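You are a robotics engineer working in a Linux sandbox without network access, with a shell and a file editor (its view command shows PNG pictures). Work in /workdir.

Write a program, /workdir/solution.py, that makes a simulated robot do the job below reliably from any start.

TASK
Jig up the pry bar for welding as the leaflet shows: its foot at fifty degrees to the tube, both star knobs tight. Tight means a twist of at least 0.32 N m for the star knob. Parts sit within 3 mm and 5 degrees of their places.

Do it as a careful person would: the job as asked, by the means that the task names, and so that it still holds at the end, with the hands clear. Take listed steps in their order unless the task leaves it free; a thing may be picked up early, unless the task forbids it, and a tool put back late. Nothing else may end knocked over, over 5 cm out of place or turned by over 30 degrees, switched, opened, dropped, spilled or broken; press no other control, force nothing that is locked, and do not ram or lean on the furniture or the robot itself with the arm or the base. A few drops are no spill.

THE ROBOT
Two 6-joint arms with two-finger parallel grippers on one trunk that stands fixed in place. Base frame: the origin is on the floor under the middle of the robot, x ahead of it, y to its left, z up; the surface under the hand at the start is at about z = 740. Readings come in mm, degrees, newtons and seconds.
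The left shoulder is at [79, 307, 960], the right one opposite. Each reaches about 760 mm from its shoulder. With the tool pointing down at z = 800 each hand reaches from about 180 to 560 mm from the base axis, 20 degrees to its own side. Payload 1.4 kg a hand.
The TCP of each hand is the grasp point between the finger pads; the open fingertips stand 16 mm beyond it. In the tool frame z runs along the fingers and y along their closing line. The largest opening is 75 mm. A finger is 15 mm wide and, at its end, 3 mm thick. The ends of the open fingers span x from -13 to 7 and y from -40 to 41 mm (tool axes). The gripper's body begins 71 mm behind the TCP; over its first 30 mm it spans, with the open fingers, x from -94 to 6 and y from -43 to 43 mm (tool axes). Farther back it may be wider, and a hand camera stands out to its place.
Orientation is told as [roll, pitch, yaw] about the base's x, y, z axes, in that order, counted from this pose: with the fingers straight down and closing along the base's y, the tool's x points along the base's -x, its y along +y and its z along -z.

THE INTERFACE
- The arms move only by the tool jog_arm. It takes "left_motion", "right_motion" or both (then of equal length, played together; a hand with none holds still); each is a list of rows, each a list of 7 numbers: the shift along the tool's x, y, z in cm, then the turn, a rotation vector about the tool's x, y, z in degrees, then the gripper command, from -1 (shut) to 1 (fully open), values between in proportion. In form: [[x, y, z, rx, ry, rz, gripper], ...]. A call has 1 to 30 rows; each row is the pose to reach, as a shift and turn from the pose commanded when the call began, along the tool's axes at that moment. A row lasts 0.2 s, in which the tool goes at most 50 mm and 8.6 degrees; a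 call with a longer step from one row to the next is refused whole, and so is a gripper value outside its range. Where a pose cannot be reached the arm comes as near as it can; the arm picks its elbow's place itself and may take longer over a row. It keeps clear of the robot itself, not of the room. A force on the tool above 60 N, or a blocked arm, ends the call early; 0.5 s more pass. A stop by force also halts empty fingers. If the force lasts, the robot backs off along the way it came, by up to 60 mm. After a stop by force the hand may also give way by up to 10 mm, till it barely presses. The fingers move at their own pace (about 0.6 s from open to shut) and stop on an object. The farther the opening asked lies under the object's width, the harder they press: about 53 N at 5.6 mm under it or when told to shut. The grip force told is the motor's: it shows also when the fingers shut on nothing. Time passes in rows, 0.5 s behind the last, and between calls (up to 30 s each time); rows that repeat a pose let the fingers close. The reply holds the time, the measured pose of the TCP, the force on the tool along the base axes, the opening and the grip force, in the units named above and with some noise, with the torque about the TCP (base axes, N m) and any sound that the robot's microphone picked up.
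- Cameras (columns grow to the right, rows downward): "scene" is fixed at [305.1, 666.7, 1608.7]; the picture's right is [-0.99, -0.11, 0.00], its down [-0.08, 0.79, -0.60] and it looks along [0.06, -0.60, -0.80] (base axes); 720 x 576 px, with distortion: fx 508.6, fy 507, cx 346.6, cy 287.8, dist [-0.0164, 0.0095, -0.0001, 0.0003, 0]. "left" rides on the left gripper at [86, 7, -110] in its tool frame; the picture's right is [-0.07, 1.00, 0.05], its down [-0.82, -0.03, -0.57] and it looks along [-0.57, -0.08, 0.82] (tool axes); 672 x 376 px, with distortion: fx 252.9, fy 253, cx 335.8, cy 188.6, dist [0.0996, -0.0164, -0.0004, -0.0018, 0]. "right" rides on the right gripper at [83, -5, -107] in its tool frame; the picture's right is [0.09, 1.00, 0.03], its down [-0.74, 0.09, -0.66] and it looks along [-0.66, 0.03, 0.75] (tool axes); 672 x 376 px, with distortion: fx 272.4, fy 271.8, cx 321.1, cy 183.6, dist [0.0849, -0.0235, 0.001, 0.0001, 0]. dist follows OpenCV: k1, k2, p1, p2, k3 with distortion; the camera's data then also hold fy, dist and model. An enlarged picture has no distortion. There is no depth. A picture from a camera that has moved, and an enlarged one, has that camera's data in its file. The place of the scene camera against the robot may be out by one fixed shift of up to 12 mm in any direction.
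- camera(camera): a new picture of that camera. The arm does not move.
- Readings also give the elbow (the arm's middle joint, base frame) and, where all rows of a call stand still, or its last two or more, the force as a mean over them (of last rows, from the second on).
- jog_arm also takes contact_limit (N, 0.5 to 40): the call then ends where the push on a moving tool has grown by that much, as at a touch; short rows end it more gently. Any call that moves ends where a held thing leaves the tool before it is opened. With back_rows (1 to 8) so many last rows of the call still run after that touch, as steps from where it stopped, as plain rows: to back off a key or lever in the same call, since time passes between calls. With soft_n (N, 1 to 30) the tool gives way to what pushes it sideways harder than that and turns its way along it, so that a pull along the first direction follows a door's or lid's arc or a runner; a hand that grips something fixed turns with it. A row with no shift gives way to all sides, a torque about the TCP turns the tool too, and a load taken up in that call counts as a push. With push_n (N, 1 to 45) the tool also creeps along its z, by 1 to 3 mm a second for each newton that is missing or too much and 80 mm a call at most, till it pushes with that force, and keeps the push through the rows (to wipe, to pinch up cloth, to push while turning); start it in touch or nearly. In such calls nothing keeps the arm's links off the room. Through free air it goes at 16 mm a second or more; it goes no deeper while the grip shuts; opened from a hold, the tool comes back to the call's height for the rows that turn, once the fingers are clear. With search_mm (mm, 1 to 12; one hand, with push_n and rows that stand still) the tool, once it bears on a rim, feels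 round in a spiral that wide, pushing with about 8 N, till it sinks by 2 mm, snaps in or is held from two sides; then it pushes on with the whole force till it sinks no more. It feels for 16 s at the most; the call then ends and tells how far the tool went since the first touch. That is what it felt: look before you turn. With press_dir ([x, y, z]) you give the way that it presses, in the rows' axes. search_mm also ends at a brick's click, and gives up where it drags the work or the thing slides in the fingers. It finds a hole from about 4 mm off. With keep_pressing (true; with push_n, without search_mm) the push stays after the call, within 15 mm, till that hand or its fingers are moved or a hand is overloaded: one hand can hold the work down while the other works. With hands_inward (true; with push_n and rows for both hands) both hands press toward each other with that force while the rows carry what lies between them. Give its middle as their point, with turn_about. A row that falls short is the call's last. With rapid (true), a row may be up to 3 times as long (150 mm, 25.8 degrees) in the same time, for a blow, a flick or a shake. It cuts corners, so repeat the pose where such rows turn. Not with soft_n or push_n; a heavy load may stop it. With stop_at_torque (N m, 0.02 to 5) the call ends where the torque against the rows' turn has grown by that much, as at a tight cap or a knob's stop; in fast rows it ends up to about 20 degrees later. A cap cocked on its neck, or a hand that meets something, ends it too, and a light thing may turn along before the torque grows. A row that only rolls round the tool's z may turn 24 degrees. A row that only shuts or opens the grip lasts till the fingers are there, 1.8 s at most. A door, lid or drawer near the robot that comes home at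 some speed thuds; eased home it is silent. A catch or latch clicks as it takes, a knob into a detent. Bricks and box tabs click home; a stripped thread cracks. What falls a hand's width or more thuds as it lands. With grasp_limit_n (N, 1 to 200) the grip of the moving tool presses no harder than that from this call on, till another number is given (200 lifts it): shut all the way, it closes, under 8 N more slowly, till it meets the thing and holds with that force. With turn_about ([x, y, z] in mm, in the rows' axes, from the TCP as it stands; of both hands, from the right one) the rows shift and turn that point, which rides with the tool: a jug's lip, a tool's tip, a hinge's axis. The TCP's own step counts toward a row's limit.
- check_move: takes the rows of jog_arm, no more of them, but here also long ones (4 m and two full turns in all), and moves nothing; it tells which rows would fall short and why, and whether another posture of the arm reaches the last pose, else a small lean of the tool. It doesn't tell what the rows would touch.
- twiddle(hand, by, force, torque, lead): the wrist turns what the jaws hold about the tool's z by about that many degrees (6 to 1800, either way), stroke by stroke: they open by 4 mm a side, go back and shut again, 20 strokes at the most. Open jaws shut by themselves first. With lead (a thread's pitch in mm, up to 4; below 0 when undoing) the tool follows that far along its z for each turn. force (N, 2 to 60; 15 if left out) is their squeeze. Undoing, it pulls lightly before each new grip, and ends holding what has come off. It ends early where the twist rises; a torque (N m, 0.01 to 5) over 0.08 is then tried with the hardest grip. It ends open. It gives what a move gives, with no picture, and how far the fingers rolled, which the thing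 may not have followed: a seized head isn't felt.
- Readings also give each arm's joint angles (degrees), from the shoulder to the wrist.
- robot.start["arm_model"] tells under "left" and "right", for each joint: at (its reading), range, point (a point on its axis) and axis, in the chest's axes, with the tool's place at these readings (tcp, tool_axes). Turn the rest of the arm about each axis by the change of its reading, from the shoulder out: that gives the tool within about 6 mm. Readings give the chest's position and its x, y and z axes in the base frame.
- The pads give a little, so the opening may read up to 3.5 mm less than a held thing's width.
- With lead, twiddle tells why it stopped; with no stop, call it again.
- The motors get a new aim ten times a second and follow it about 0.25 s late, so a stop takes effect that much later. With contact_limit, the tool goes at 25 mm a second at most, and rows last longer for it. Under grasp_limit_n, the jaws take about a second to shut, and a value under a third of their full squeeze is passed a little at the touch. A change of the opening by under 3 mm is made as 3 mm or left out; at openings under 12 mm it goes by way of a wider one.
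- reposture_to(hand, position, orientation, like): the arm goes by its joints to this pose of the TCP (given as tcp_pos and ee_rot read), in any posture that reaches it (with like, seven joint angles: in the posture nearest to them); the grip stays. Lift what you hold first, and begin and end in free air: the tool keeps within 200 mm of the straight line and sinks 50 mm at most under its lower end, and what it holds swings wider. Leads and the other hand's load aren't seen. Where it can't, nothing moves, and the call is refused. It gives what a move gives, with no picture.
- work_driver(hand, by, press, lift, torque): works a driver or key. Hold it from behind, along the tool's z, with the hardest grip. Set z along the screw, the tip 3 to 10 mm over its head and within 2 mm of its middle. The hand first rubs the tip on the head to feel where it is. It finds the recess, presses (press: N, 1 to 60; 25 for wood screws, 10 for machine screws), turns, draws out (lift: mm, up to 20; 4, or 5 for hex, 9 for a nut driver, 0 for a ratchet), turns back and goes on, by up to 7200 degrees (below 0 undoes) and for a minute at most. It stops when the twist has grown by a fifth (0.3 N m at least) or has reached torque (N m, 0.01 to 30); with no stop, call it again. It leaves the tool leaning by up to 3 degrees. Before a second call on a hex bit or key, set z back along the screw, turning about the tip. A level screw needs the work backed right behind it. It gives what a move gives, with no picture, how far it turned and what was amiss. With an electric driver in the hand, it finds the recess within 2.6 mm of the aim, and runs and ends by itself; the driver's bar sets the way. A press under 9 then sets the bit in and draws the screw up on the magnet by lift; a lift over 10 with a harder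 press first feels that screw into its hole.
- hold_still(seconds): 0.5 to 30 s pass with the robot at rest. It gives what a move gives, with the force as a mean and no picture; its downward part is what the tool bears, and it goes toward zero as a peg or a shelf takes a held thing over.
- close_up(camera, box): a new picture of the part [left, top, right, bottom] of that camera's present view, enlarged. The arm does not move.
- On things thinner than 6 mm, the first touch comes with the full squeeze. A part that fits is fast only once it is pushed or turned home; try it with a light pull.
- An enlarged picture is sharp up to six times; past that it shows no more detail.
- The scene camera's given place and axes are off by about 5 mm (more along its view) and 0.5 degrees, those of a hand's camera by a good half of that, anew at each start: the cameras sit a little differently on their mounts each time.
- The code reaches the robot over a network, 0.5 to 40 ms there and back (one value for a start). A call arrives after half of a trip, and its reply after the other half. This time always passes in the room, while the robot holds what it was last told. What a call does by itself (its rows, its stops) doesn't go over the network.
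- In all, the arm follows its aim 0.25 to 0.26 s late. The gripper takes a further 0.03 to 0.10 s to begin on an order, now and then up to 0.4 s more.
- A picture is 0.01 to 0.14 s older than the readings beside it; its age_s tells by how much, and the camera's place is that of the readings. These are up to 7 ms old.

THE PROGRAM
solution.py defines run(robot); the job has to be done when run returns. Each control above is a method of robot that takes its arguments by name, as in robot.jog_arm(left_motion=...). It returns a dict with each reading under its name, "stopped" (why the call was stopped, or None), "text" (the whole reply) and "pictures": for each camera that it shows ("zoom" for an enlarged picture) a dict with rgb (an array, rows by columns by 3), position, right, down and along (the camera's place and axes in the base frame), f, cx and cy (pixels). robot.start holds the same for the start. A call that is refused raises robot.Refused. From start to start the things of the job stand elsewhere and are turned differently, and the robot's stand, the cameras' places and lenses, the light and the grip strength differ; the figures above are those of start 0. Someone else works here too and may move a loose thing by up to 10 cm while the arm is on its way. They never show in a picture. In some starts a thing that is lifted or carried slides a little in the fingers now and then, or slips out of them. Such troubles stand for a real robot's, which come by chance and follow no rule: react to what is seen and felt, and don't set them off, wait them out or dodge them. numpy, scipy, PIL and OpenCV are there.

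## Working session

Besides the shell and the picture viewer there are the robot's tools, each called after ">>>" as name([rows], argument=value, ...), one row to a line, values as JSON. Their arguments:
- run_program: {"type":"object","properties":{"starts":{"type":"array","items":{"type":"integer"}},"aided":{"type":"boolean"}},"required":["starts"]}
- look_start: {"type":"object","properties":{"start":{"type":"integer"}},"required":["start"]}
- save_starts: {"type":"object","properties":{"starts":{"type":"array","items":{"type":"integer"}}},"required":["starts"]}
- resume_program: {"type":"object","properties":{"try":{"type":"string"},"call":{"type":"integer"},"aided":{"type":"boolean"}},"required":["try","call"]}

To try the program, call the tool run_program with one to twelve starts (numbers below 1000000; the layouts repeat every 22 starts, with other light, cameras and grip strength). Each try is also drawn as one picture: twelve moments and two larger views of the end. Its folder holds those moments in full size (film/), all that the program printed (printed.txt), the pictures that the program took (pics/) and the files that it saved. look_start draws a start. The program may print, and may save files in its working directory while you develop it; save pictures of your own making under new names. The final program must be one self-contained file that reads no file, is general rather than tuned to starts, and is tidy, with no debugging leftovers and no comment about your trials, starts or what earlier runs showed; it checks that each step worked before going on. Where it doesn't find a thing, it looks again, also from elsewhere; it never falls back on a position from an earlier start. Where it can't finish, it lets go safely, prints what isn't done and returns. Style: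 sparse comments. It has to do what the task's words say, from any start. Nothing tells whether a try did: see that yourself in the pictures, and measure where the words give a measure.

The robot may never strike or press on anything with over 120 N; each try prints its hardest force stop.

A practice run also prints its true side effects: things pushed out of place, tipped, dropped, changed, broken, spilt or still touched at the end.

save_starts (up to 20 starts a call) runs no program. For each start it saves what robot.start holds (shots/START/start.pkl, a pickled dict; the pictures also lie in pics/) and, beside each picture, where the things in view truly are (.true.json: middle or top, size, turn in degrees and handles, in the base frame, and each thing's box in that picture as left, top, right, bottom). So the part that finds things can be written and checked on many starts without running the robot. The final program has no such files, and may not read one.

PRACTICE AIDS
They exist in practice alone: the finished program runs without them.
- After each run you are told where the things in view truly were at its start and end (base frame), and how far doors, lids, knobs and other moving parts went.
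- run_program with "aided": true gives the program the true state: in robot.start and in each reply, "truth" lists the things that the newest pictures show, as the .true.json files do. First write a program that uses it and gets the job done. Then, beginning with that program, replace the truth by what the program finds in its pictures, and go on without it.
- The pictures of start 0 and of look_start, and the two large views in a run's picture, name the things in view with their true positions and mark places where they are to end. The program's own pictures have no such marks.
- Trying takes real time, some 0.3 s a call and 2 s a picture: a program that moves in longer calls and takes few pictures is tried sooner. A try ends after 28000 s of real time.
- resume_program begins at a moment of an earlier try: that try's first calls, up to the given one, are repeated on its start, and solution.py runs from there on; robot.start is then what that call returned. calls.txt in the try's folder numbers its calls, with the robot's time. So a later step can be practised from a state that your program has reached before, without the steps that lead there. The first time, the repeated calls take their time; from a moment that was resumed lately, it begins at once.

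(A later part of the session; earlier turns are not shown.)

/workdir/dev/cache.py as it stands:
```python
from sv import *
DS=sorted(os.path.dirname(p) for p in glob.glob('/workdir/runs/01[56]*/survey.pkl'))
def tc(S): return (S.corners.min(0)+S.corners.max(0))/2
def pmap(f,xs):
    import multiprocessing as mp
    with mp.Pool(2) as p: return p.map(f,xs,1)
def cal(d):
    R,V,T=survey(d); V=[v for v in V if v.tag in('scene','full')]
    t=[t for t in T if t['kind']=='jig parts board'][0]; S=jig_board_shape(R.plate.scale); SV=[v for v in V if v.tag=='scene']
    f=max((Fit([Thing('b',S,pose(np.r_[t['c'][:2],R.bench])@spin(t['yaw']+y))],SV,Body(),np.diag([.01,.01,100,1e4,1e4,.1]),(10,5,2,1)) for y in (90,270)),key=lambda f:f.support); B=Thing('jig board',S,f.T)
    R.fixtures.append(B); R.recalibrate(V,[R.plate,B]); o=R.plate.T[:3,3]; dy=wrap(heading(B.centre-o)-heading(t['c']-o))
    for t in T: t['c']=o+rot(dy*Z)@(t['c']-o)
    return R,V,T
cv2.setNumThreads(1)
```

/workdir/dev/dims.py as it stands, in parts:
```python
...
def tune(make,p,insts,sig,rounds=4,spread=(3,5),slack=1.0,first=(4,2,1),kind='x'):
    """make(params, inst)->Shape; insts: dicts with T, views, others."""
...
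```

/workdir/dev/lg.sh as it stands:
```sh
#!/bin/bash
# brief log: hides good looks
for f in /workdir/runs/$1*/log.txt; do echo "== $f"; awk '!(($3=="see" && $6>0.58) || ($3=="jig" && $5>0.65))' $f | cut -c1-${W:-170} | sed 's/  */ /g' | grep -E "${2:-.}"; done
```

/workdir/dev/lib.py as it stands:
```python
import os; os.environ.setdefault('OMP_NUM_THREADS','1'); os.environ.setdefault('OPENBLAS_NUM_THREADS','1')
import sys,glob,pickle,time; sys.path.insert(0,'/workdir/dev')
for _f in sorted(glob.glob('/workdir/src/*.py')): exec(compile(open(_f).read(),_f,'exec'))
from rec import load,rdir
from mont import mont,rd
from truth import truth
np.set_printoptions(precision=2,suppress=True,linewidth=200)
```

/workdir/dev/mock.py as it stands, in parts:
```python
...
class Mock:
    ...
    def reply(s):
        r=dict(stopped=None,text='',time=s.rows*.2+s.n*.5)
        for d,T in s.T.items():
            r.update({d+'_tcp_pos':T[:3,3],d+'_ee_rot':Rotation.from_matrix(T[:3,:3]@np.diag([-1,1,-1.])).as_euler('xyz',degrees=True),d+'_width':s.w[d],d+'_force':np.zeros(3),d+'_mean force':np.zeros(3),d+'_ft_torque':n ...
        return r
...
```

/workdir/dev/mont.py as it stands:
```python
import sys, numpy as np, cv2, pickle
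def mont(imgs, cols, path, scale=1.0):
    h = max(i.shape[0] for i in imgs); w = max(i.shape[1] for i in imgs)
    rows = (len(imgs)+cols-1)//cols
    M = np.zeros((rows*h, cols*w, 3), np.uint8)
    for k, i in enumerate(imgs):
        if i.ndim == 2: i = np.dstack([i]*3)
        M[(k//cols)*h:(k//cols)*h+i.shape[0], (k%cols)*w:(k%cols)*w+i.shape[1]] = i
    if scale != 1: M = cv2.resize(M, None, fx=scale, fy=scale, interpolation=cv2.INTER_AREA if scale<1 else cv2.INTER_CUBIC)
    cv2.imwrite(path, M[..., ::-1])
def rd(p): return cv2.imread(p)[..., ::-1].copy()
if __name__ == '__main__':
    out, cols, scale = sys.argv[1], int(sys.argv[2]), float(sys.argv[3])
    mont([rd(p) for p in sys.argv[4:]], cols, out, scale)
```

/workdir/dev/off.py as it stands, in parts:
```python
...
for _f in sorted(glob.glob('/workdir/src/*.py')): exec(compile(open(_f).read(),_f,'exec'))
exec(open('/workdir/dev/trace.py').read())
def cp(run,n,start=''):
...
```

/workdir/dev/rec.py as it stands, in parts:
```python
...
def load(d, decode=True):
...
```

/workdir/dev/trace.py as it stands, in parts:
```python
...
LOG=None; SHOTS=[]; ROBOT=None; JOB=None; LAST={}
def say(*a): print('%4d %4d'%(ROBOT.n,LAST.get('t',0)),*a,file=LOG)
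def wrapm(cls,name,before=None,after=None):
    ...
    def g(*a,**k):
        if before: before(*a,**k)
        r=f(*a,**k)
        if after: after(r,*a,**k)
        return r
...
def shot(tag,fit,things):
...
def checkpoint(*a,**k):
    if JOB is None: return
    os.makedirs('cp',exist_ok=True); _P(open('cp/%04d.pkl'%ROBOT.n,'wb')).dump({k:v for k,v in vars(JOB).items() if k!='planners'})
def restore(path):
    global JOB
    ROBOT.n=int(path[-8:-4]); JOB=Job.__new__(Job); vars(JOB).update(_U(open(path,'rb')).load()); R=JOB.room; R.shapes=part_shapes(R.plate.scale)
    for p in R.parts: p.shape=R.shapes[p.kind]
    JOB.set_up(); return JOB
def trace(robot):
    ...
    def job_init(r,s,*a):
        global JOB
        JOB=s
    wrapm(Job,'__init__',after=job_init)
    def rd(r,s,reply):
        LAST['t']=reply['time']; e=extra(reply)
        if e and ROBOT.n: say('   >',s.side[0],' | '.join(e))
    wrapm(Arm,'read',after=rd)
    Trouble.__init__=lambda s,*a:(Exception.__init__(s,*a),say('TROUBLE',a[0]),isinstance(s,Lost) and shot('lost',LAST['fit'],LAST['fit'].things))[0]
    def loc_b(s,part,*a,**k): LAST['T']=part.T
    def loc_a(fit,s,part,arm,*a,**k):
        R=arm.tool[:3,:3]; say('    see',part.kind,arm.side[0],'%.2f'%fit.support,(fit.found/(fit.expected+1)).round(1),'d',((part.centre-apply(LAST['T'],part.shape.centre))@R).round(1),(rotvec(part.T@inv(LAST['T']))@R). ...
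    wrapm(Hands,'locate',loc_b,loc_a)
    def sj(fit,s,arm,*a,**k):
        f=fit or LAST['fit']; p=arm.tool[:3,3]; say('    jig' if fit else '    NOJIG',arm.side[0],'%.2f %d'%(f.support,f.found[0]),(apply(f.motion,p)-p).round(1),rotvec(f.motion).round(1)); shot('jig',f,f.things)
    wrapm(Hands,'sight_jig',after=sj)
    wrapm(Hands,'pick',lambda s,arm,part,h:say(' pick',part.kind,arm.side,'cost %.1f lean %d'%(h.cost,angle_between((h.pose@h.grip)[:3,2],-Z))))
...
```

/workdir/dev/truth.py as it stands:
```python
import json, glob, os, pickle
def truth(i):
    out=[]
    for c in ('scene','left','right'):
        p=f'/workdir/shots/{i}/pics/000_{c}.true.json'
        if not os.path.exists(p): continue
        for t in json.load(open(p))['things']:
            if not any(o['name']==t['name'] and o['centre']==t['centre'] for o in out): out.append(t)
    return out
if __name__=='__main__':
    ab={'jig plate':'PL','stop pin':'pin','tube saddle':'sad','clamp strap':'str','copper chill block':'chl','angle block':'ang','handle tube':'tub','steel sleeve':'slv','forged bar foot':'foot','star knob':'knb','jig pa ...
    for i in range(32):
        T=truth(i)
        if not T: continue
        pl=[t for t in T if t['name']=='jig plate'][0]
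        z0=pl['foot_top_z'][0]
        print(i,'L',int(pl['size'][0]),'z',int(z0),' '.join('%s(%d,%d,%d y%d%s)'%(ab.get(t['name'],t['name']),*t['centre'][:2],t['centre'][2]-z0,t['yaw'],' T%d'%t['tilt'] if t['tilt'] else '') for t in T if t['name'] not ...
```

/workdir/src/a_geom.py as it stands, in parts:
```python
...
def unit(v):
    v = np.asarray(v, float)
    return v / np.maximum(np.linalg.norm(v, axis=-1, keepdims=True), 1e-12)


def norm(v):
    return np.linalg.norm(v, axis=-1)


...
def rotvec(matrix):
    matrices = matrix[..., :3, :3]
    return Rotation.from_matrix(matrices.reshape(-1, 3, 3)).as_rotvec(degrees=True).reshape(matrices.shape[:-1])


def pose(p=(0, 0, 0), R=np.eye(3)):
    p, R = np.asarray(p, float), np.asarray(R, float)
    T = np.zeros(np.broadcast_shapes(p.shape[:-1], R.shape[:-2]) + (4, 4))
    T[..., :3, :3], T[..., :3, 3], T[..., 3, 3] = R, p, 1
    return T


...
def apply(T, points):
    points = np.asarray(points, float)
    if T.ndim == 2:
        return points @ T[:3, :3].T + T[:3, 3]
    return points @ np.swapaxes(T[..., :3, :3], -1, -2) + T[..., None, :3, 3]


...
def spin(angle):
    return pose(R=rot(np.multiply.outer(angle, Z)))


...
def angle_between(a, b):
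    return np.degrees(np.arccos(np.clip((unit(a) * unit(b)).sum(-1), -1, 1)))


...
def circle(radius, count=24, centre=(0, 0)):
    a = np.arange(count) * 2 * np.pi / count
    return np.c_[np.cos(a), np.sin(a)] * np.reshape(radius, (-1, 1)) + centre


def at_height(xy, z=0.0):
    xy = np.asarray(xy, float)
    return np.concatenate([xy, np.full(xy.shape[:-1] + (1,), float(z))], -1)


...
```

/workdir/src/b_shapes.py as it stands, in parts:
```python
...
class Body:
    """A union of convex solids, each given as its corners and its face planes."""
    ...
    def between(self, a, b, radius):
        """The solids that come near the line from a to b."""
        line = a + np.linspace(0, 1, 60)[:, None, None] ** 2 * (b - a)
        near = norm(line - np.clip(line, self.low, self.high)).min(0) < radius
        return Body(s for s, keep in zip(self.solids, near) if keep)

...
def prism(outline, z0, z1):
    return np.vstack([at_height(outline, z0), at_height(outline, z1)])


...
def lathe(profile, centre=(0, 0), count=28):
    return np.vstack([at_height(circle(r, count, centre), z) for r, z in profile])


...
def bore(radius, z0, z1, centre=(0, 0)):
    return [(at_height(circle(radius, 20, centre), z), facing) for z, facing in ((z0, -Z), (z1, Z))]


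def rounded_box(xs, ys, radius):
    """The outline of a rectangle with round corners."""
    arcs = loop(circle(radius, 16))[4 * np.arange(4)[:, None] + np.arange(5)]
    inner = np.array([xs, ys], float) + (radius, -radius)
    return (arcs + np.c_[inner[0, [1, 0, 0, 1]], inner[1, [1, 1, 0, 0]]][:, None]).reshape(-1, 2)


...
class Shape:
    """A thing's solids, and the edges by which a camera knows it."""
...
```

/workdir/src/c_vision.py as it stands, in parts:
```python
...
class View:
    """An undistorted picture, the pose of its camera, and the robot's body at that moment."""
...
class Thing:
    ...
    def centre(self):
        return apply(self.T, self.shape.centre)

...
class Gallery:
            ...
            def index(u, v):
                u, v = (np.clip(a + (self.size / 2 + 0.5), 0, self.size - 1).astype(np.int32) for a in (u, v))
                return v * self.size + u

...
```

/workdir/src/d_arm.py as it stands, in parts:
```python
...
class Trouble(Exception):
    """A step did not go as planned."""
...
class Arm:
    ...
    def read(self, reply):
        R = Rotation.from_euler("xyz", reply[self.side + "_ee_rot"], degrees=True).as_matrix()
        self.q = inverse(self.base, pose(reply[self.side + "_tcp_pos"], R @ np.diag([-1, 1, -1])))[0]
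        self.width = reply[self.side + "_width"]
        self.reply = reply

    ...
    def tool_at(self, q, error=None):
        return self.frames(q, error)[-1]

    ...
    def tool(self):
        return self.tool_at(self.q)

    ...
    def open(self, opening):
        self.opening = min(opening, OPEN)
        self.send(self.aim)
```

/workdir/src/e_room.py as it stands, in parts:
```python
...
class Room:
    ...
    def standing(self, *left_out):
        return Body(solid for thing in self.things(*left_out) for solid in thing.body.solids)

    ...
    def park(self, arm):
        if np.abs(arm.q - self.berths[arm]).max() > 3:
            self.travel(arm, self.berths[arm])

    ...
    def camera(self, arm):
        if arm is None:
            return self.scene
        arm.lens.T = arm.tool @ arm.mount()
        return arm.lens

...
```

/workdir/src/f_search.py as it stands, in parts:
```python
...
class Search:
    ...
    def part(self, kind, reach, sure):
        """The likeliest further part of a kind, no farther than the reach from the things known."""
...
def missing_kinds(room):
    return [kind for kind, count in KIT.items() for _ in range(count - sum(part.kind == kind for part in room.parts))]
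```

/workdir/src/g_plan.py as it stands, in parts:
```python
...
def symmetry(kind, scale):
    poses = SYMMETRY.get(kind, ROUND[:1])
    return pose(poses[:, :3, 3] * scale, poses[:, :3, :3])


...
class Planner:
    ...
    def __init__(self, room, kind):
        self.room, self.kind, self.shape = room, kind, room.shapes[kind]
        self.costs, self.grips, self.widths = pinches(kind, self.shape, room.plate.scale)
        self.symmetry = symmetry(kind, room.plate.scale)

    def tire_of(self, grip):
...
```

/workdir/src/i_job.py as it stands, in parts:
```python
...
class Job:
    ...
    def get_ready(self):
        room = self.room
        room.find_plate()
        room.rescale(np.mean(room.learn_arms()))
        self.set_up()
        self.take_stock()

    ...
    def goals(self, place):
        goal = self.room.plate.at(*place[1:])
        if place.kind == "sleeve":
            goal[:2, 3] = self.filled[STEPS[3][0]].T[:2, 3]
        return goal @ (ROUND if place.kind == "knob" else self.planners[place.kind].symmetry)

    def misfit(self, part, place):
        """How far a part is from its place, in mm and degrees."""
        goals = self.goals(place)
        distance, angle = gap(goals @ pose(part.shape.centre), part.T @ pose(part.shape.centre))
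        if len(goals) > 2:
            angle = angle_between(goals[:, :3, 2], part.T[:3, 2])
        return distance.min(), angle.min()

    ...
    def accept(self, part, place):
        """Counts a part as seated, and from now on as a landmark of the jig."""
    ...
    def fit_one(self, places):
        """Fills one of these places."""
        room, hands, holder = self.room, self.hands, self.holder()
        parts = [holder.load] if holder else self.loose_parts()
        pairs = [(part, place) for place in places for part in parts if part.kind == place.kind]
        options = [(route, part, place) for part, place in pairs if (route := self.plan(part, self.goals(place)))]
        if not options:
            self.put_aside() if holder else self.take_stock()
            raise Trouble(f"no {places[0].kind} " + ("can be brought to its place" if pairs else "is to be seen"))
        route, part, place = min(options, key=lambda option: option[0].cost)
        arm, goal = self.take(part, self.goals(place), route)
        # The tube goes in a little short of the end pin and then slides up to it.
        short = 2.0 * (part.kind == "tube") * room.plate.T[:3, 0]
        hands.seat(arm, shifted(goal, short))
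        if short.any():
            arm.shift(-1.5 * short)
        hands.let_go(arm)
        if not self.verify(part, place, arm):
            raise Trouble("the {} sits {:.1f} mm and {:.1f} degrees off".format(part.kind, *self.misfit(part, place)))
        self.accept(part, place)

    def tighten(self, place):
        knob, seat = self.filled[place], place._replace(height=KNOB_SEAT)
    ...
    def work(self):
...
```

```bash
cd /workdir && python - <<'E'
def sub(p,a,b):
    s=open(p).read(); assert s.count(a)==1,(p,a,s.count(a)); open(p,'w').write(s.replace(a,b))
sub('src/i_job.py','''*self.misfit(part, place)))
        self.accept(part, place)
''','''*self.misfit(part, place)))
        self.accept(part, place)
        self.planners[part.kind].refresh()
''')
sub('src/g_plan.py','''        self.symmetry = symmetry(kind, room.plate.scale)
''','''        self.symmetry, self.plain_costs = symmetry(kind, room.plate.scale), self.costs

    def refresh(self):
        self.costs = self.plain_costs
''')
s=open('dev/trace.py').read()
a=s.index("    Trouble.__init__="); 
s=s[:a]+'''    Trouble.__init__=lambda s,*a:(Exception.__init__(s,*a),say('TROUBLE',a[0]),isinstance(s,Lost) and 'fit' in LAST and shot('lost',LAST['fit'],LAST['fit'].things))[0]
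    def loc_b(s,part,*a,**k): LAST['T']=part.T
    def loc_a(fit,s,part,views,spread,sl):
        arm=next((v.arm for v in views if v.arm),None)
        R=arm.tool[:3,:3] if arm else np.eye(3); say('    see',part.kind,arm.side[0] if arm else '-','%.2f'%fit.support,(fit.found/(fit.expected+1)).round(1),'d',((part.centre-apply(LAST['T'],part.shape.centre))@R).round(1),(rotvec(part.T@inv(LAST['T']))@R).round(1),'sc %.1f'%norm(fit.shifts[-1])); shot(part.kind,fit,[(part,part.T)])
        if len(views)==2 and fit.found.min()>30:
            pickle.dump(dict(kind=part.kind,T=part.T,scale=s.room.plate.scale,slack=sl,views=[dict(jpg=cv2.imencode('.jpg',v.rgb,[1,96])[1],f=v.f,cx=v.middle[0]+.5,cy=v.middle[1]+.5,T=v.T,cover=(s.room.standing(part)+v.robot_body).between(part.centre,v.eye,part.shape.radius+15).solids) for v in views]),open('looks.pkl','ab'))
    wrapm(Hands,'locate',loc_b,loc_a)
    def sj(fit,s,arm,*a,**k):
        f=fit or LAST['fit']; p=arm.tool[:3,3]; say('    jig' if fit else '    NOJIG',arm.side[0],'%.2f %d'%(f.support,f.found.sum()),(apply(f.motion,p)-p).round(1),rotvec(f.motion).round(1)); shot('jig',f,f.things)
    wrapm(Hands,'sight_jig',after=sj)
    wrapm(Hands,'follow_jig',lambda s:LAST.update(P=s.room.plate.T),lambda r,s:LAST['P'] is s.room.plate.T or say('PLATE MOVED %.1f mm %.2f deg'%gap(LAST['P'],s.room.plate.T)))
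    wrapm(Hands,'pick',lambda s,arm,part,h:say(' pick',part.kind,arm.side,'cost %.1f lean %d'%(h.cost,angle_between((h.pose@h.grip)[:3,2],-Z)),part.centre.round(),h.grip[:3,3].round(),h.grip[:3,2].round(1)))
    wrapm(Hands,'grasp',after=lambda r,s,arm,part,grip,width,*a:say('  grasped %.1f of %.1f'%(arm.width,width),(inv(arm.tool)@part.T@grip)[:3,3].round(1)))
    wrapm(Hands,'hand_over',lambda s,g,*a:(checkpoint(),say(' hand over from',g.side)))
    wrapm(Hands,'seat',lambda s,arm,goal,*a:(checkpoint(),say(' seat',arm.load.kind,arm.side,'lean %d'%angle_between((goal@inv(arm.grip))[:3,2],-Z))))
    wrapm(Hands,'aim',after=lambda r,s,arm,goal,h,*a:say('  aimed',(inv(goal)@arm.load.T)[:3,3].round(1),rotvec(inv(goal)@arm.load.T).round(1)))
    def sh(r,arm,*a,**k):
        if 'goal' in LAST and arm.load: LAST['trail'].append('%.1f/%.1f'%(apply(arm.tool@arm.grip-LAST['goal'],arm.load.shape.centre)[2],(arm.tool-arm.tool_at(arm.aim))[2,3]))
    wrapm(Arm,'send',after=sh)
    wrapm(Hands,'lower',lambda s,arm,goal,*a,**k:LAST.update(goal=goal,trail=[]),lambda r,s,arm,goal,*a,**k:(LAST.pop('goal'),say('  lowered' if r<3 else '  BLOCKED',' '.join(LAST['trail']),(inv(goal)@arm.tool@arm.grip)[:3,3].round(1),arm.reply[arm.side+'_force'])))
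    wrapm(Hands,'turning_arc',after=lambda r,s,*a:say(' arc',r[0].side,len(r[1]),len(r[1]) and round(angle_between(r[1][0,:3,2],-Z))))
    wrapm(Hands,'stroke',after=lambda r,s,arm,*a:say('  TIGHT' if r else '    stroke',arm.reply[arm.side+'_force'],arm.reply[arm.side+'_ft_torque']))
    wrapm(Job,'advance',checkpoint)
    wrapm(Job,'put_aside',lambda s:say('PUT ASIDE'))
    wrapm(Job,'take_stock',after=lambda r,s:say('STOCK boards',len(s.room.fixtures)-2,'missing',missing_kinds(s.room)))
    wrapm(Job,'look_round',after=lambda r,s,c,rad:say('LOOKED',c.round(),round(rad),'missing',missing_kinds(s.room)))
    wrapm(Job,'sits',after=lambda r,s,part,place:say('misfit' if r else 'MISFIT',part.kind,'%.1f mm %.1f deg'%s.misfit(part,place),(apply(inv(s.goals(place)[0]),part.centre)-part.shape.centre).round(1)))
    return ROBOT
def dev_run(robot,body):
    """Starts afresh, or from the checkpoint named in /workdir/resume.txt when the robot's clock is past zero."""
    import traceback,resource
    r=trace(robot)
    try:
        if robot.start['time']>1: job=restore('/workdir/runs/'+open('/workdir/resume.txt').read().strip())
        else: job=Job(r); job.get_ready()
        body(job)
    except Exception: say('CRASH',traceback.format_exc(-3))
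    say('END cpu %d mem %d'%(time.process_time(),resource.getrusage(0).ru_maxrss//1000),len(JOB.filled),len(JOB.tight))
def print(*a,**k):
    import builtins
    if 'file' in k or LOG is None or LOG is sys.stdout: builtins.print(*a,**k)
'''
open('dev/trace.py','w').write(s)
E
cat > solution.py <<'E'
exec(open('/workdir/dev/lib.py').read()); exec(open('/workdir/dev/trace.py').read())
def body(job):
    job.work()
    for a in job.room.arms: job.room.park(a)
    ROBOT.camera(camera='scene')
def run(robot): dev_run(robot,body)
E
ls runs/028_start56/pics | head -4; python -m pyflakes src/*.py 2>&1 | head -1; cat src/*.py > /tmp/all.py; python -m pyflakes /tmp/all.py
```

```text
775_zoom.json
775_zoom.png
777_zoom.json
777_zoom.png
python3.13: No module named pyflakes
python3.13: No module named pyflakes
```

>>> run_program(starts=[47,65], aided=true)

```text
start 47: the program ran to its end; ended at 324 s after 213 calls; force stops 0; side effects: jig chill is still touched; picture: runs/029_start47/film.png
truly, at the start (base frame, mm): jig plate middle [433.0, 184.0, 779.0], turned -98.0 degrees; stop pin middle [313.0, -40.0, 761.0], turned -128.0 degrees; stop pin middle [247.0, -51.0, 761.0], turned -47.0 degrees; stop pin middle [237.0, -242.0, 761.0], turned -161.0 degrees; tube saddle middle [360.0, -105.0, 764.0], turned 101.0 degrees; clamp strap middle [485.0, -145.0, 775.0], turned -79.0 degrees; tube saddle middle [445.0, -89.0, 764.0], turned 101.0 degrees; clamp strap middle [497.0, -207.0, 775.0], turned -79.0 degrees; copper chill block middle [521.0, -75.0, 758.0], turned -111.0 degrees; angle block middle [383.0, -215.0, 763.0], turned -79.0 degrees; handle tube middle [457.0, 596.0, 771.0], turned -3.0 degrees; steel sleeve middle [435.0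, 510.0, 766.0], turned -42.0 degrees; forged bar foot middle [338.0, 477.0, 771.0], turned 19.0 degrees; star knob middle [516.0, 515.0, 760.0], turned -177.0 degrees; star knob middle [585.0, 489.0, 760.0], turned 119.0 degrees; jig parts board middle [414.0, -159.0, 764.0], turned -79.0 degrees
truly, at the end (base frame, mm): jig plate middle [433.0, 184.0, 779.0], turned -98.0 degrees; stop pin middle [313.0, -40.0, 761.0], turned -128.0 degrees; stop pin middle [247.0, -51.0, 761.0], turned -47.0 degrees; stop pin middle [237.0, -242.0, 761.0], turned -161.0 degrees; tube saddle middle [404.0, 310.0, 772.0], turned -98.0 degrees; clamp strap middle [485.0, -145.0, 775.0], turned -79.0 degrees; tube saddle middle [391.0, 224.0, 772.0], turned -98.0 degrees; clamp strap middle [497.0, -207.0, 775.0], turned -79.0 degrees; copper chill block middle [235.0, -330.0, 1090.0], turned 59.0 degrees; angle block middle [382.0, -215.0, 763.0], turned -79.0 degrees; handle tube middle [457.0, 596.0, 771.0], turned -3.0 degrees; steel sleeve middle [435.0, 510.0, 766.0], turned -42.0 degrees; forged bar foot middle [338.0, 477.0, 771.0], turned 19.0 degrees; star knob middle [516.0, 515.0, 760.0], turned -177.0 degrees; star knob middle [585.0, 489.0, 760.0], turned 119.0 degrees; jig parts board middle [414.0, -158.0, 764.0], turned -79.0 degrees

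start 65: the program ran to its end; ended at 671 s after 595 calls; force stops 0; side effects: none; picture: runs/029_start65/film.png
truly, at the start (base frame, mm): jig plate middle [393.0, 225.0, 773.0], turned -82.0 degrees; stop pin middle [466.0, 18.0, 742.0], turned 7.0 degrees; stop pin middle [281.0, -177.0, 754.0], turned 151.0 degrees; stop pin middle [403.0, -4.0, 754.0], turned 11.0 degrees; tube saddle middle [405.0, -57.0, 758.0], turned 102.0 degrees; clamp strap middle [531.0, -94.0, 768.0], turned -78.0 degrees; tube saddle middle [490.0, -39.0, 758.0], turned 102.0 degrees; clamp strap middle [556.0, -185.0, 747.0], turned -34.0 degrees; copper chill block middle [565.0, -23.0, 752.0], turned 58.0 degrees; angle block middle [431.0, -166.0, 757.0], turned -78.0 degrees; handle tube middle [357.0, 638.0, 766.0], turned -1.0 degrees; steel sleeve middle [312.0, 557.0, 761.0], turned -147.0 degrees; forged bar foot middle [240.0, 506.0, 766.0], turned 155.0 degrees; star knob middle [398.0, 510.0, 755.0], turned -126.0 degrees; star knob middle [441.0, 579.0, 755.0], turned -86.0 degrees; bar parts board middle [357.0, 582.0, 745.0], turned -91.0 degrees
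truly, at the end (base frame, mm): jig plate middle [393.0, 225.0, 773.0], turned -82.0 degrees; stop pin middle [381.0, 74.0, 767.0], turned -125.0 degrees; stop pin middle [322.0, 392.0, 767.0], turned -172.0 degrees; stop pin middle [319.0, 130.0, 767.0], turned 65.0 degrees; tube saddle middle [330.0, 338.0, 765.0], turned 99.0 degrees; clamp strap middle [531.0, -94.0, 768.0], turned -78.0 degrees; tube saddle middle [343.0, 252.0, 765.0], turned 99.0 degrees; clamp strap middle [556.0, -185.0, 747.0], turned -34.0 degrees; copper chill block middle [351.0, 191.0, 759.0], turned 47.0 degrees; angle block middle [417.0, 113.0, 764.0], turned -82.0 degrees; handle tube middle [346.0, 238.0, 786.0], turned -80.0 degrees; steel sleeve middle [356.0, 188.0, 790.0], turned 162.0 degrees; forged bar foot middle [379.0, 91.0, 779.0], turned -32.0 degrees; star knob middle [398.0, 510.0, 755.0], turned -126.0 degrees; star knob middle [441.0, 579.0, 755.0], turned -86.0 degrees; bar parts board middle [357.0, 582.0, 745.0], turned -91.0 degrees
```

```bash
cd /workdir && dev/lg.sh 029 '[A-Z]{3}|>|File|Error'
```

```text
== /workdir/runs/029_start47/log.txt
 92 162 STOCK boards 2 missing []
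 192 293 > r right hand out of reach, approached as far as the arm can: row 19 (row 19: joint 6 at its end (1 is at the sho
 193 295 TROUBLE the right arm was stopped: out of reach
 194 296 > r right hand out of reach, approached as far as the arm can: row 2 (row 2: joint 6 at its end (1 is at the shoul
 195 297 TROUBLE the right arm was stopped: out of reach
 196 298 > r right hand out of reach, approached as far as the arm can: row 1 (row 1: joint 6 at its end (1 is at the shoul
 197 300 TROUBLE the right arm was stopped: out of reach
 198 301 > r right hand out of reach, approached as far as the arm can: row 1 (row 1: joint 6 at its end (1 is at the shoul
 199 302 TROUBLE the right arm was stopped: out of reach
 200 303 > r right hand out of reach, approached as far as the arm can: row 2 (row 2: joint 6 at its end (1 is at the shoul
 201 305 TROUBLE the right arm was stopped: out of reach
 202 306 > r right hand out of reach, approached as far as the arm can: row 2 (row 2: joint 6 at its end (1 is at the shoul
 203 307 TROUBLE the right arm was stopped: out of reach
 204 309 > r right hand out of reach, approached as far as the arm can: row 2 (row 2: joint 6 at its end (1 is at the shoul
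 205 310 TROUBLE the right arm was stopped: out of reach
 206 311 > r right hand out of reach, approached as far as the arm can: row 2 (row 2: joint 6 at its end (1 is at the shoul
 207 312 TROUBLE the right arm was stopped: out of reach
 208 314 > r right hand out of reach, approached as far as the arm can: row 2 (row 2: joint 6 at its end (1 is at the shoul
 209 315 TROUBLE the right arm was stopped: out of reach
 210 316 > r right hand out of reach, approached as far as the arm can: row 2 (row 2: joint 6 at its end (1 is at the shoul
 211 318 TROUBLE the right arm was stopped: out of reach
 213 323 END cpu 50 mem 444 2 0
== /workdir/runs/029_start65/log.txt
 111 229 LOOKED [428. 34. 751.] 44 missing []
 111 229 STOCK boards 2 missing []
 497 571 MISFIT sleeve 4.7 mm 0.8 deg [ 3.2 -0.6 3.4]
 543 625 BLOCKED 37.2/-1.3 34.1/-0.9 31.6/0.1 29.5/1.6 27.7/-0.1 26.3/2.0 24.3/-0.2 21.3/0.3 20.6/3.0 [ 3. 0.3 20.1] [5.7, -5.1, 9.5]
 593 666 MISFIT tube 5.5 mm 13.9 deg [2.3 1.7 4.7]
 595 671 END cpu 110 mem 740 9 0
```

```bash
cd /workdir && awk '$1>=160 && $1<=193' runs/029_start47/log.txt | cut -c1-200; echo; awk '$1>=410 && $1<=593' runs/029_start65/log.txt | cut -c1-220 | sed 's/  */ /g'; cd dev; python - <<'E'
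exec(open('lib.py').read())
L=load('../runs/029_start47',False)
for i in (191,192,194,196):
    n,k,r=L[i]; print(i,n,len(k.get('right_motion',[])),r.get('right_joint angles'),[l for l in r['text'].split('\n') if 'reach' in l][:1])
E
```

```text
 161  256     jig l 0.86 1426 [ 0.2 -0.2  0.1] [-0. -0.  0.]
 161  256   aimed [ 0.7 -0.2 16.1] [-0.  -0.3 -0. ]
 167  262   lowered 13.1/-0.7 9.2/-1.2 5.9/-0.9 3.0/-0.4 -0.0/0.1 -0.0/0.8 [-0.3  0.2 -0. ] [-0.1, 0.8, 0.4]
 170  264     jig l 0.86 1475 [0.3 1.  0.8] [-0.  -0.   0.2]
 172  264     see saddle l 0.77 [0.7 0.8] d [-0.2 -0.2  0.5] [0.8 0.3 0.2] sc 1.2
 172  264 misfit saddle 0.8 mm 0.5 deg [ 0.6 -0.2 -0.6]
 173  264  pick chill right cost 2.6 lean 15 [512. -54. 764.] [ 3. -0. 20.] [-0.3  0.  -1. ]
 178  276     see chill r 0.79 [0.9 0.8] d [-2.4 -0.5 -0. ] [0.6 0.4 0.1] sc 3.2
 181  278     see chill r 0.74 [0.9 0.4] d [1.4 1.4 0.8] [ 0.2 -0.1  0.1] sc 1.9
 187  283   grasped 29.4 of 31.0 [-0.3  0.9  0.2]
 190  284     see chill r 0.69 [0.8 0.5] d [ 0.  -0.2 -0.7] [1.4 2.3 0.4] sc 1.4
 190  284  seat chill right lean 12
 192  293    > r right hand out of reach, approached as far as the arm can: row 19 (row 19: joint 6 at its end (1 is at the sho
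 193  295 TROUBLE the right arm was stopped: out of reach
 193  295  seat chill right lean 12

 412 505 jig l 0.84 602 [0.5 0.5 0.4] [-0.1 -0.1 0.1]
 414 505 see block l 0.74 [0.8 0. ] d [-0.3 0.1 -0.1] [ 0. -0.4 -0. ] sc 0.0
 414 505 misfit block 0.6 mm 0.3 deg [-0.2 0.5 -0.3]
 415 505 pick tube left cost 1.8 lean 0 [324. 650. 774.] [-35. -0. 14.] [ 0. 0. -1.]
 419 511 see tube l 0.75 [0.8 0.7] d [ 1.7 -0.1 -1.9] [0.7 0.3 0. ] sc 6.9
 422 512 see tube l 0.79 [0.8 0.8] d [-0.2 0.3 0.7] [-0.1 -0.1 -0. ] sc 7.9
 427 516 grasped 38.1 of 38.1 [ 0.4 -0.1 -0.4]
 430 518 see tube l 0.71 [0.8 0.7] d [ 0.5 -0.5 0.6] [ 3.5 -1.6 -0.2] sc 55.0
 430 518 seat tube left lean 3
 432 523 jig l 0.76 258 [ 0.9 -0. -0.4] [-0.2 -0.2 -0.2]
 434 523 see tube l 0.82 [0.8 0.8] d [0.8 0.2 0.5] [-3.9 0.8 0.3] sc 21.2
 436 524 jig l 0.74 233 [-0.8 1.6 0. ] [0.1 0.1 0.3]
 438 524 see tube l 0.81 [0.7 0.9] d [-0.1 0. 0.1] [-0.3 0.1 0. ] sc 22.3
 440 526 jig l 0.76 265 [ 0.2 0. -0.4] [-0. -0.1 -0. ]
 442 527 jig l 0.74 255 [ 0.1 -0. 0.5] [-0.1 0.1 0. ]
 444 528 jig l 0.71 266 [-0. -0.1 -0.3] [-0. 0. -0.]
 446 529 jig l 0.72 258 [-0.1 -0.2 -0.1] [ 0.1 -0.1 -0. ]
 446 529 aimed [ 0.1 0.3 19.1] [-0.1 0.2 -0.1]
 452 535 lowered 16.9/-0.2 14.0/0.4 9.7/-0.4 6.1/-0.5 2.3/-0.8 0.3/0.7 [-0.2 0.3 0.1] [0.4, -0.5, 6.2]
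 456 538 jig l 0.77 492 [ 0.4 -0.7 0.8] [-0.1 0.1 0.1]
 458 538 see tube l 0.74 [0.7 0.7] d [-1.2 -0.1 0.8] [-0.1 0.1 0. ] sc 8.9
 458 538 misfit tube 1.2 mm 0.2 deg [ 0.7 0.7 -0.6]
 459 538 pick sleeve left cost 1.8 lean 0 [279. 569. 768.] [-0. -0. 36.] [ 0. 0. -1.]
 463 547 see sleeve l 0.75 [0.7 0.8] d [ 0.2 0.1 -2.1] [ 0.2 -0.2 -1.2] sc 24.9
 466 548 see sleeve l 0.71 [0.7 0.8] d [ 0.4 -0.3 0.8] [-0.4 0.1 1.3] sc 18.3
 469 551 grasped 18.0 of 18.6 [ 0.3 -0.1 -0.4]
 472 552 see sleeve l 0.71 [0.7 0.8] d [-0.7 -0.2 -1. ] [ 0.7 -1.4 -0.8] sc 12.9
 472 552 seat sleeve left lean 1
 474 557 jig l 0.76 1382 [ 0.7 -0.6 0.1] [-0.3 0.2 -0.1]
 476 557 see sleeve l 0.74 [0.8 0. ] d [-0. 0.2 0.2] [0.1 0.1 0.1] sc 0.0
 478 558 jig l 0.78 1535 [ 0.4 0.9 -0.3] [ 0.1 -0.1 0.1]
 480 558 see sleeve l 0.77 [0.8 0. ] d [ 0.5 0.1 -0.9] [-0.1 -0.3 -0.3] sc 0.0
 482 560 jig l 0.79 1545 [0.2 0.4 0. ] [-0. 0. 0.1]
 484 561 jig l 0.79 1537 [0. 0. 0.3] [ 0. -0.1 -0.1]
 484 561 aimed [ 0.5 0.3 23.9] [ 0. -0.2 0.2]
 492 569 lowered 21.2/0.4 18.0/0.7 14.3/0.5 11.2/0.9 7.7/0.9 4.7/1.4 1.7/1.9 1.6/3.1 [-0.5 1.1 1.6] [-0.7, -0.4, 8.8]
 495 571 jig l 0.70 1432 [0.1 0.1 0.2] [-0. 0.4 0.1]
 497 571 see sleeve l 0.87 [0.9 0. ] d [ 2.2 -1.1 -1.8] [ 0.9 -1.1 -0.4] sc 0.0
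 497 571 MISFIT sleeve 4.7 mm 0.8 deg [ 3.2 -0.6 3.4]
 502 579 jig l 0.63 937 [ 0.3 0.1 -0.6] [0.1 0.4 0.3]
 505 584 jig l 0.76 886 [-1.4 -0.7 -0.6] [-0.1 -0.9 0.3]
 508 586 jig l 0.72 900 [ 0.9 -0.3 1. ] [-0. 0.2 -0.1]
 509 586 see sleeve l 0.74 [0.9 0.8 0.7 0.6] d [ 2.3 -0.2 4.1] [ 2.6 -0.3 3.5] sc 2.7
 509 586 misfit sleeve 1.2 mm 1.8 deg [ 0.9 0.5 -0.6]
 510 586 pick foot left cost 3.2 lean 0 [206. 518. 773.] [ 50. -10. 50.] [ 0. 0. -1.]
 514 595 see foot l 0.74 [0.7 0.8] d [-0.2 -1.3 -0.3] [-0.2 -0.5 -0.1] sc 7.1
 517 596 see foot l 0.74 [0.8 0.7] d [ 0.1 -0.4 -0.9] [ 0.4 1. -0. ] sc 10.9
 520 599 grasped 20.4 of 20.9 [-0.3 -0.6 -1.1]
 523 601 see foot l 0.85 [0.8 0.9] d [-0. -0.3 0.2] [ 0.1 -0.5 0.2] sc 14.4
 523 601 seat foot left lean 0
 526 609 jig l 0.78 520 [-0.3 0.2 1.2] [ 0. 0.4 -0. ]
 528 609 see foot l 0.84 [0.9 0. ] d [0.1 0.1 1.2] [0.2 0.4 0.1] sc 0.0
 530 611 jig l 0.75 526 [ 0.4 0.8 -0.1] [-0.1 0.1 0.2]
 532 611 see foot l 0.83 [0.9 0. ] d [-0.1 0. -0. ] [ 0.1 -0. 0. ] sc 0.0
 534 612 jig l 0.73 481 [ 0.2 0.1 -0.1] [ 0. -0. 0.]
 534 612 aimed [ 0.1 -0.1 39.6] [-0.1 0. -0.3]
 543 625 BLOCKED 37.2/-1.3 34.1/-0.9 31.6/0.1 29.5/1.6 27.7/-0.1 26.3/2.0 24.3/-0.2 21.3/0.3 20.6/3.0 [ 3. 0.3 20.1] [5.7, -5.1, 9.5]
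 545 626 jig l 0.68 463 [-0.2 -0.5 1.2] [-0. -0. -0.]
 547 626 see foot l 0.75 [0.8 0. ] d [4.2 0.2 2.5] [-0.8 10.6 -0. ] sc 0.0
 549 628 jig l 0.68 428 [ 0.3 -1.3 -0.9] [-0.1 -0.4 -0.3]
 551 628 see foot l 0.75 [0.8 0. ] d [ 0.1 -0.1 0.1] [0.1 0.1 0. ] sc 0.0
 553 629 jig l 0.70 382 [-0.1 -0.1 -0.3] [0.1 0. 0. ]
 555 631 jig l 0.70 376 [ 0.1 0.1 -0.5] [0.1 0. 0.1]
 557 632 jig l 0.70 382 [0.6 0.7 0.1] [-0. -0. 0.1]
 559 633 jig l 0.70 387 [-0.1 0.1 0. ] [-0. 0. 0.1]
 561 634 jig l 0.70 391 [ 0.4 0.6 -0.1] [0. 0. 0.1]
 563 635 jig l 0.70 392 [-0. 0.1 0.1] [-0. -0. 0.]
 563 635 aimed [ 0.4 -0.4 36.6] [ 0.1 -0.1 -0. ]
 575 649 lowered 33.5/-0.6 32.1/1.5 28.1/0.9 24.9/1.2 21.4/1.2 19.2/2.5 18.3/1.5 13.6/0.3 9.5/-0.3 7.0/0.7 3.2/0.4 0.2/0.9 [-0.4 0.2 -0.7] [-0.3, -1.0, -0.3]
 578 651 jig l 0.56 405 [-1.4 -0.3 0.7] [-0.2 -0.2 -0.2]
 580 651 see foot l 0.83 [0.9 0. ] d [ 0.4 -0.6 0.4] [-0.3 1.1 -0.1] sc 0.0
 580 651 misfit foot 0.6 mm 0.3 deg [ 0.5 -0.2 -0.3]
 586 661 jig l 0.65 1147 [-0.8 -0. -0.1] [-0.1 -0.1 0. ]
 589 662 jig l 0.69 1344 [-1. 1.3 -0.2] [-0.1 -0.3 0. ]
 592 666 jig l 0.64 813 [1.4 0.6 0.6] [-0.1 0.7 0.2]
 593 666 see tube l 0.67 [0.5 0.8 0.7 0.5] d [ 2.4 0.3 -4.4] [-13.1 0.6 -4.8] sc 14.9
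 593 666 MISFIT tube 5.5 mm 13.9 deg [2.3 1.7 4.7]
191 jog_arm 21 [41.7, 53.4, 0.0, 59.1, 56.9, 89.2, 9.3] []
192 jog_arm 20 [47.3, 59.8, 0.0, 47.5, 61.2, 77.1, 117.6] ['right hand out of reach, approached as far as the arm can: row 19 (row 19: joint 6 at its end (1 is at the shoulder); short by 20.0 mm and 3.0 degrees)']
194 jog_arm 3 [47.2, 61.0, 0.0, 47.0, 61.2, 77.0, 117.5] ['right hand out of reach, approached as far as the arm can: row 2 (row 2: joint 6 at its end (1 is at the shoulder); short by 16.0 mm and 2.0 degrees)']
196 jog_arm 2 [47.1, 62.0, 0.0, 46.2, 61.9, 76.7, 117.5] ['right hand out of reach, approached as far as the arm can: row 1 (row 1: joint 6 at its end (1 is at the shoulder); short by 7.0 mm and 1.0 degrees)']
```

```bash
cd /workdir/runs/029_start65/o && python - <<'E'
import cv2,numpy as np
a=cv2.imread('0593_tube.jpg'); b=cv2.imread('0497_sleeve.jpg'); c=cv2.imread('0434_tube.jpg')
w=1344
f=lambda x:cv2.copyMakeBorder(x,0,0,0,w-x.shape[1],0)
cv2.imwrite('/tmp/m.png',np.vstack([f(a[:,:1142]),a[:,1142:],f(b),f(c)]))
E
```

```text
(no output)
```

View /tmp/m.png

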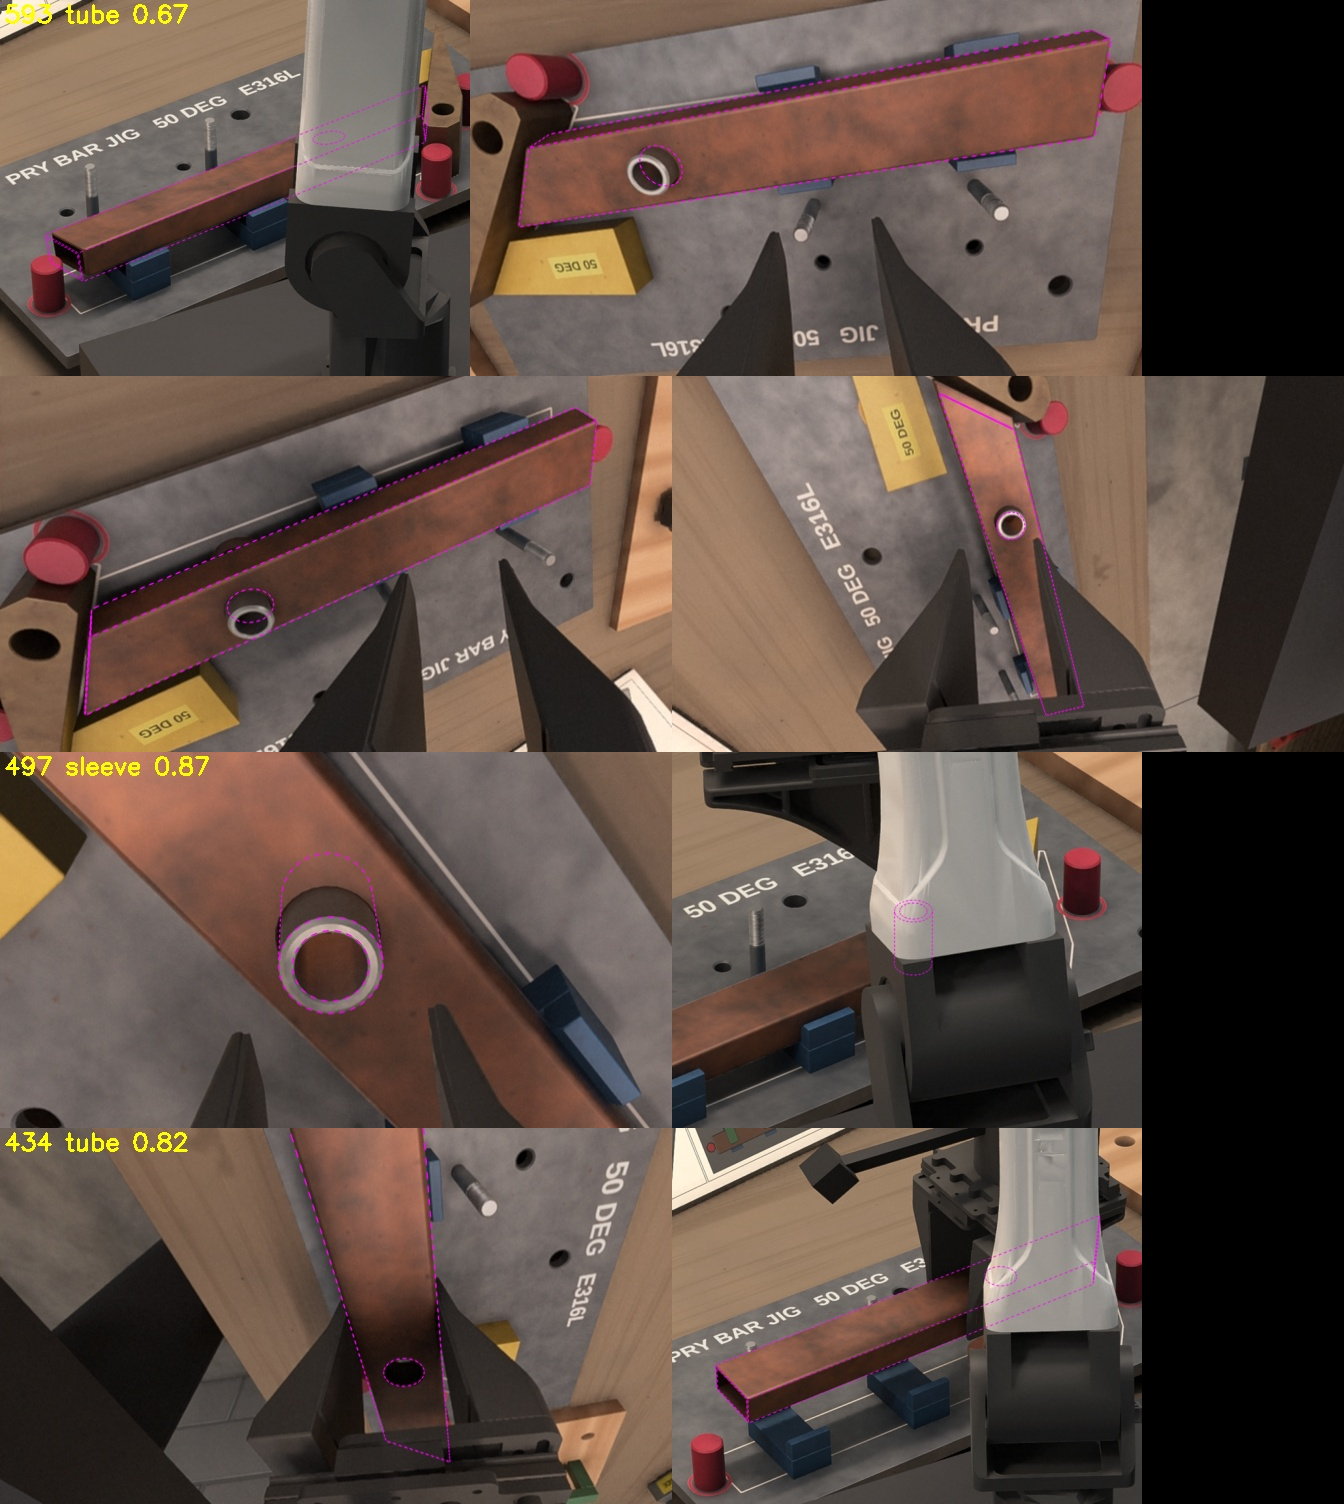

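```bash
cd /workdir && cat > dev/ed.py <<'E'
import os; os.chdir('/workdir')
import glob as _g
def _p(p): return p if '/' in p or '.' in p else _g.glob('src/%s_*.py'%p)[0]
def sub(p,a,b):
    p=_p(p); s=open(p).read(); assert s.count(a)==1,(p,a,s.count(a)); open(p,'w').write(s.replace(a,b))
def span(p,a,b,new):
    """replace from a up to (not including) b; b None = end of file"""
    p=_p(p); s=open(p).read(); assert s.count(a)==1,(p,a,s.count(a)); i=s.index(a); j=s.index(b,i+1) if b else len(s); open(p,'w').write(s[:i]+new+s[j:])
E
cat > dev/tune.py <<'E'
from cache import *
import dims
def looks(kind,runs):
    out=[]
    for f in sum((glob.glob('/workdir/runs/%s*/looks.pkl'%r) for r in runs),[]):
        with open(f,'rb') as h:
            while True:
                try: d=pickle.load(h)
                except Exception: break
                if d['kind']==kind:
                    out.append(dict(T=d['T'],scale=d['scale'],slack=d['slack'],views=[View(dict(v,rgb=cv2.imdecode(v['jpg'],1)),v['T'],Body(v['cover'])) for v in d['views']]))
    return out
def peg(radius,length,centre=(0,0)): return lathe([(radius,0),(radius,1.2-length),(radius-1.2,-length)],centre,20)
def pin(p,I): return Shape([lathe([(p['r']-.7,p['z']),(p['r'],p['z']+.7),(p['r'],p['top']-.6),(p['r']-.6,p['top'])])],[peg(p['pr'],p['pl'])],scale=I['scale'])
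def chill(p,I): return Shape([prism(circle(p['r'],32),p['z'],p['top'])],[peg(6,p['pl'])],scale=I['scale'])
def saddle(p,I):
    wall=np.array([(x,y,z) for x in (-p['x'],p['x']) for y,z in ((p['i'],p['z']),(p['y'],p['z']),(p['y'],p['top']),(23,p['top']),(p['i'],24.2))])
    return Shape([box((-p['x'],p['x']),(-p['y'],p['y']),(p['z'],p['f'])),wall,wall*(1,-1,1)],[np.vstack([at_height(7*SQUARE),at_height(6.5*SQUARE,-12)])],scale=I['scale'])
def grow(o,d):
    e=unit(np.roll(o,-1,0)-o); n=e[:,::-1]*(1,-1); m=np.roll(n,1,0); return o+d*(n+m)/(1+(n*m).sum(1))[:,None]
def block(p,I): return Shape([prism(grow(BLOCK_OUTLINE,p['g']),p['z'],p['top'])],[peg(6,12),peg(6,12,(34,12))],scale=I['scale'],step=3)
def tube(p,I):
    ends=lambda s:(np.c_[np.full(len(s),p['a']),s],np.c_[p['b']+.839*s[:,0],s])
    return Shape([np.vstack(ends(SQUARE*(p['y'],p['z'])+(0,10)))],(),bore(p['r'],10-p['z'],10+p['z'])+list(zip(ends(SQUARE*(18.2,8.4)+(0,10)),(-X,unit((1,-.839,0))))),I['scale'],4)
def sleeve(p,I): return Shape([prism(circle(p['r'],28),17-p['h'],17+p['h'])],(),bore(p['b'],17-p['h'],17+p['h']),I['scale'])
def foot(p,I): return Shape([prism(grow(FOOT_OUTLINE,p['g'])+np.outer([0,0,0,0,0,1,1],(p['tip'],0)),22-p['h'],22+p['h'])],(),bore(p['b'],22-p['h'],22+p['h'],(p['bx'],p['by'])),I['scale'],3)
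def strap(p,I): return Shape([prism(rounded_box((-p['x'],p['x']),(p['a'],p['b']),2),p['u'],p['top']),box((-p['hx'],p['hx']),(p['h0'],p['h1']),(p['z'],p['u']))],[peg(4,7,(0,36))],bore(p['r'],p['u'],p['top']),I['scale'],3)
def knob(p,I):
    arc=np.radians([-30,-15,-10,-5,0,5,10,15,30]); lobe=np.c_[np.cos(arc),np.sin(arc)]*(p['r']+p['a']*np.cos(6*arc))[:,None]
    return Shape([apply(spin(a),prism(np.vstack([lobe,-lobe]),p['z'],p['top'])) for a in (0,60,120)],[prism(circle(p['hub'],24),0,p['z'])],bore(p['b'],0,p['top']),I['scale'],smooth=.3)
P=dict(pin=dict(r=10,z=0,top=31.8,pr=6,pl=13),chill=dict(r=16,z=0,top=14.7,pl=12),saddle=dict(x=14,y=28,z=0,top=28,f=15,i=20.5),block=dict(g=0,z=0,top=26),tube=dict(a=-202,b=78,y=19.8,z=9.6,r=10.5),
 sleeve=dict(r=9.8,h=17,b=7.2),foot=dict(g=0,tip=0,h=21.9,b=7.5,bx=21,by=-12),strap=dict(x=11,a=-54,b=44,u=35,top=44.8,hx=11,h0=28,h1=44,z=0,r=4.9),knob=dict(r=17.8,a=2.18,z=8,top=20.75,hub=9.65,b=4.35))
def go(k):
    L=looks(k,sys.argv[1].split(','))
    for name,J,sl in (('sighted',[i for i in L if i['slack']<1],.4),('loose',[i for i in L if i['slack']>1],1.5)):
        J=[J[i] for i in np.random.default_rng(0).permutation(len(J))[:40]]
        if J: dims.tune(globals()[k],P[k],J,{n:.3 for n in P[k]},3,(3,5),sl,(2,1),k)
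if __name__=='__main__': pmap(go,sys.argv[2:] or list(P))
E
cd dev && time python tune.py 029
```

```text
chill 1 rms 0.158 sup 0.57 r=15.94(0.08) z=0.00(0.30) top=14.70(0.30) pl=12.00(0.30)
saddle 12 rms 0.093 sup 0.70 x=13.98(0.01) y=27.98(0.02) z=-0.05(0.05) top=27.82(0.05) f=14.64(0.05) i=20.55(0.02)
saddle 12 rms 0.102 sup 0.69 x=13.95(0.02) y=27.98(0.02) z=-0.05(0.06) top=27.86(0.05) f=14.66(0.06) i=20.55(0.02)
pin 6 rms 0.149 sup 0.66 r=10.09(0.03) z=0.20(0.18) top=31.77(0.18) pr=6.16(0.07) pl=13.17(0.19)
pin 3 rms 0.139 sup 0.64 r=10.12(0.04) z=0.15(0.19) top=31.84(0.19) pr=6.24(0.09) pl=13.18(0.20)
block 3 rms 0.119 sup 0.65 g=-0.06(0.03) z=0.45(0.11) top=26.14(0.11)
tube 3 rms 0.167 sup 0.79 a=-202.33(0.25) b=77.77(0.24) y=19.95(0.04) z=9.15(0.03) r=10.40(0.07)
tube 3 rms 0.157 sup 0.75 a=-202.22(0.26) b=77.98(0.19) y=19.82(0.02) z=9.72(0.06) r=10.45(0.05)
sleeve 3 rms 0.141 sup 0.70 r=10.11(0.04) h=16.74(0.24) b=7.35(0.05)
foot 3 rms 0.130 sup 0.78 g=0.08(0.02) tip=0.05(0.21) h=22.27(0.12) b=7.67(0.04) bx=20.75(0.08) by=-11.95(0.06)
real	0m4.861s
user	0m6.536s
sys	0m0.411s
```

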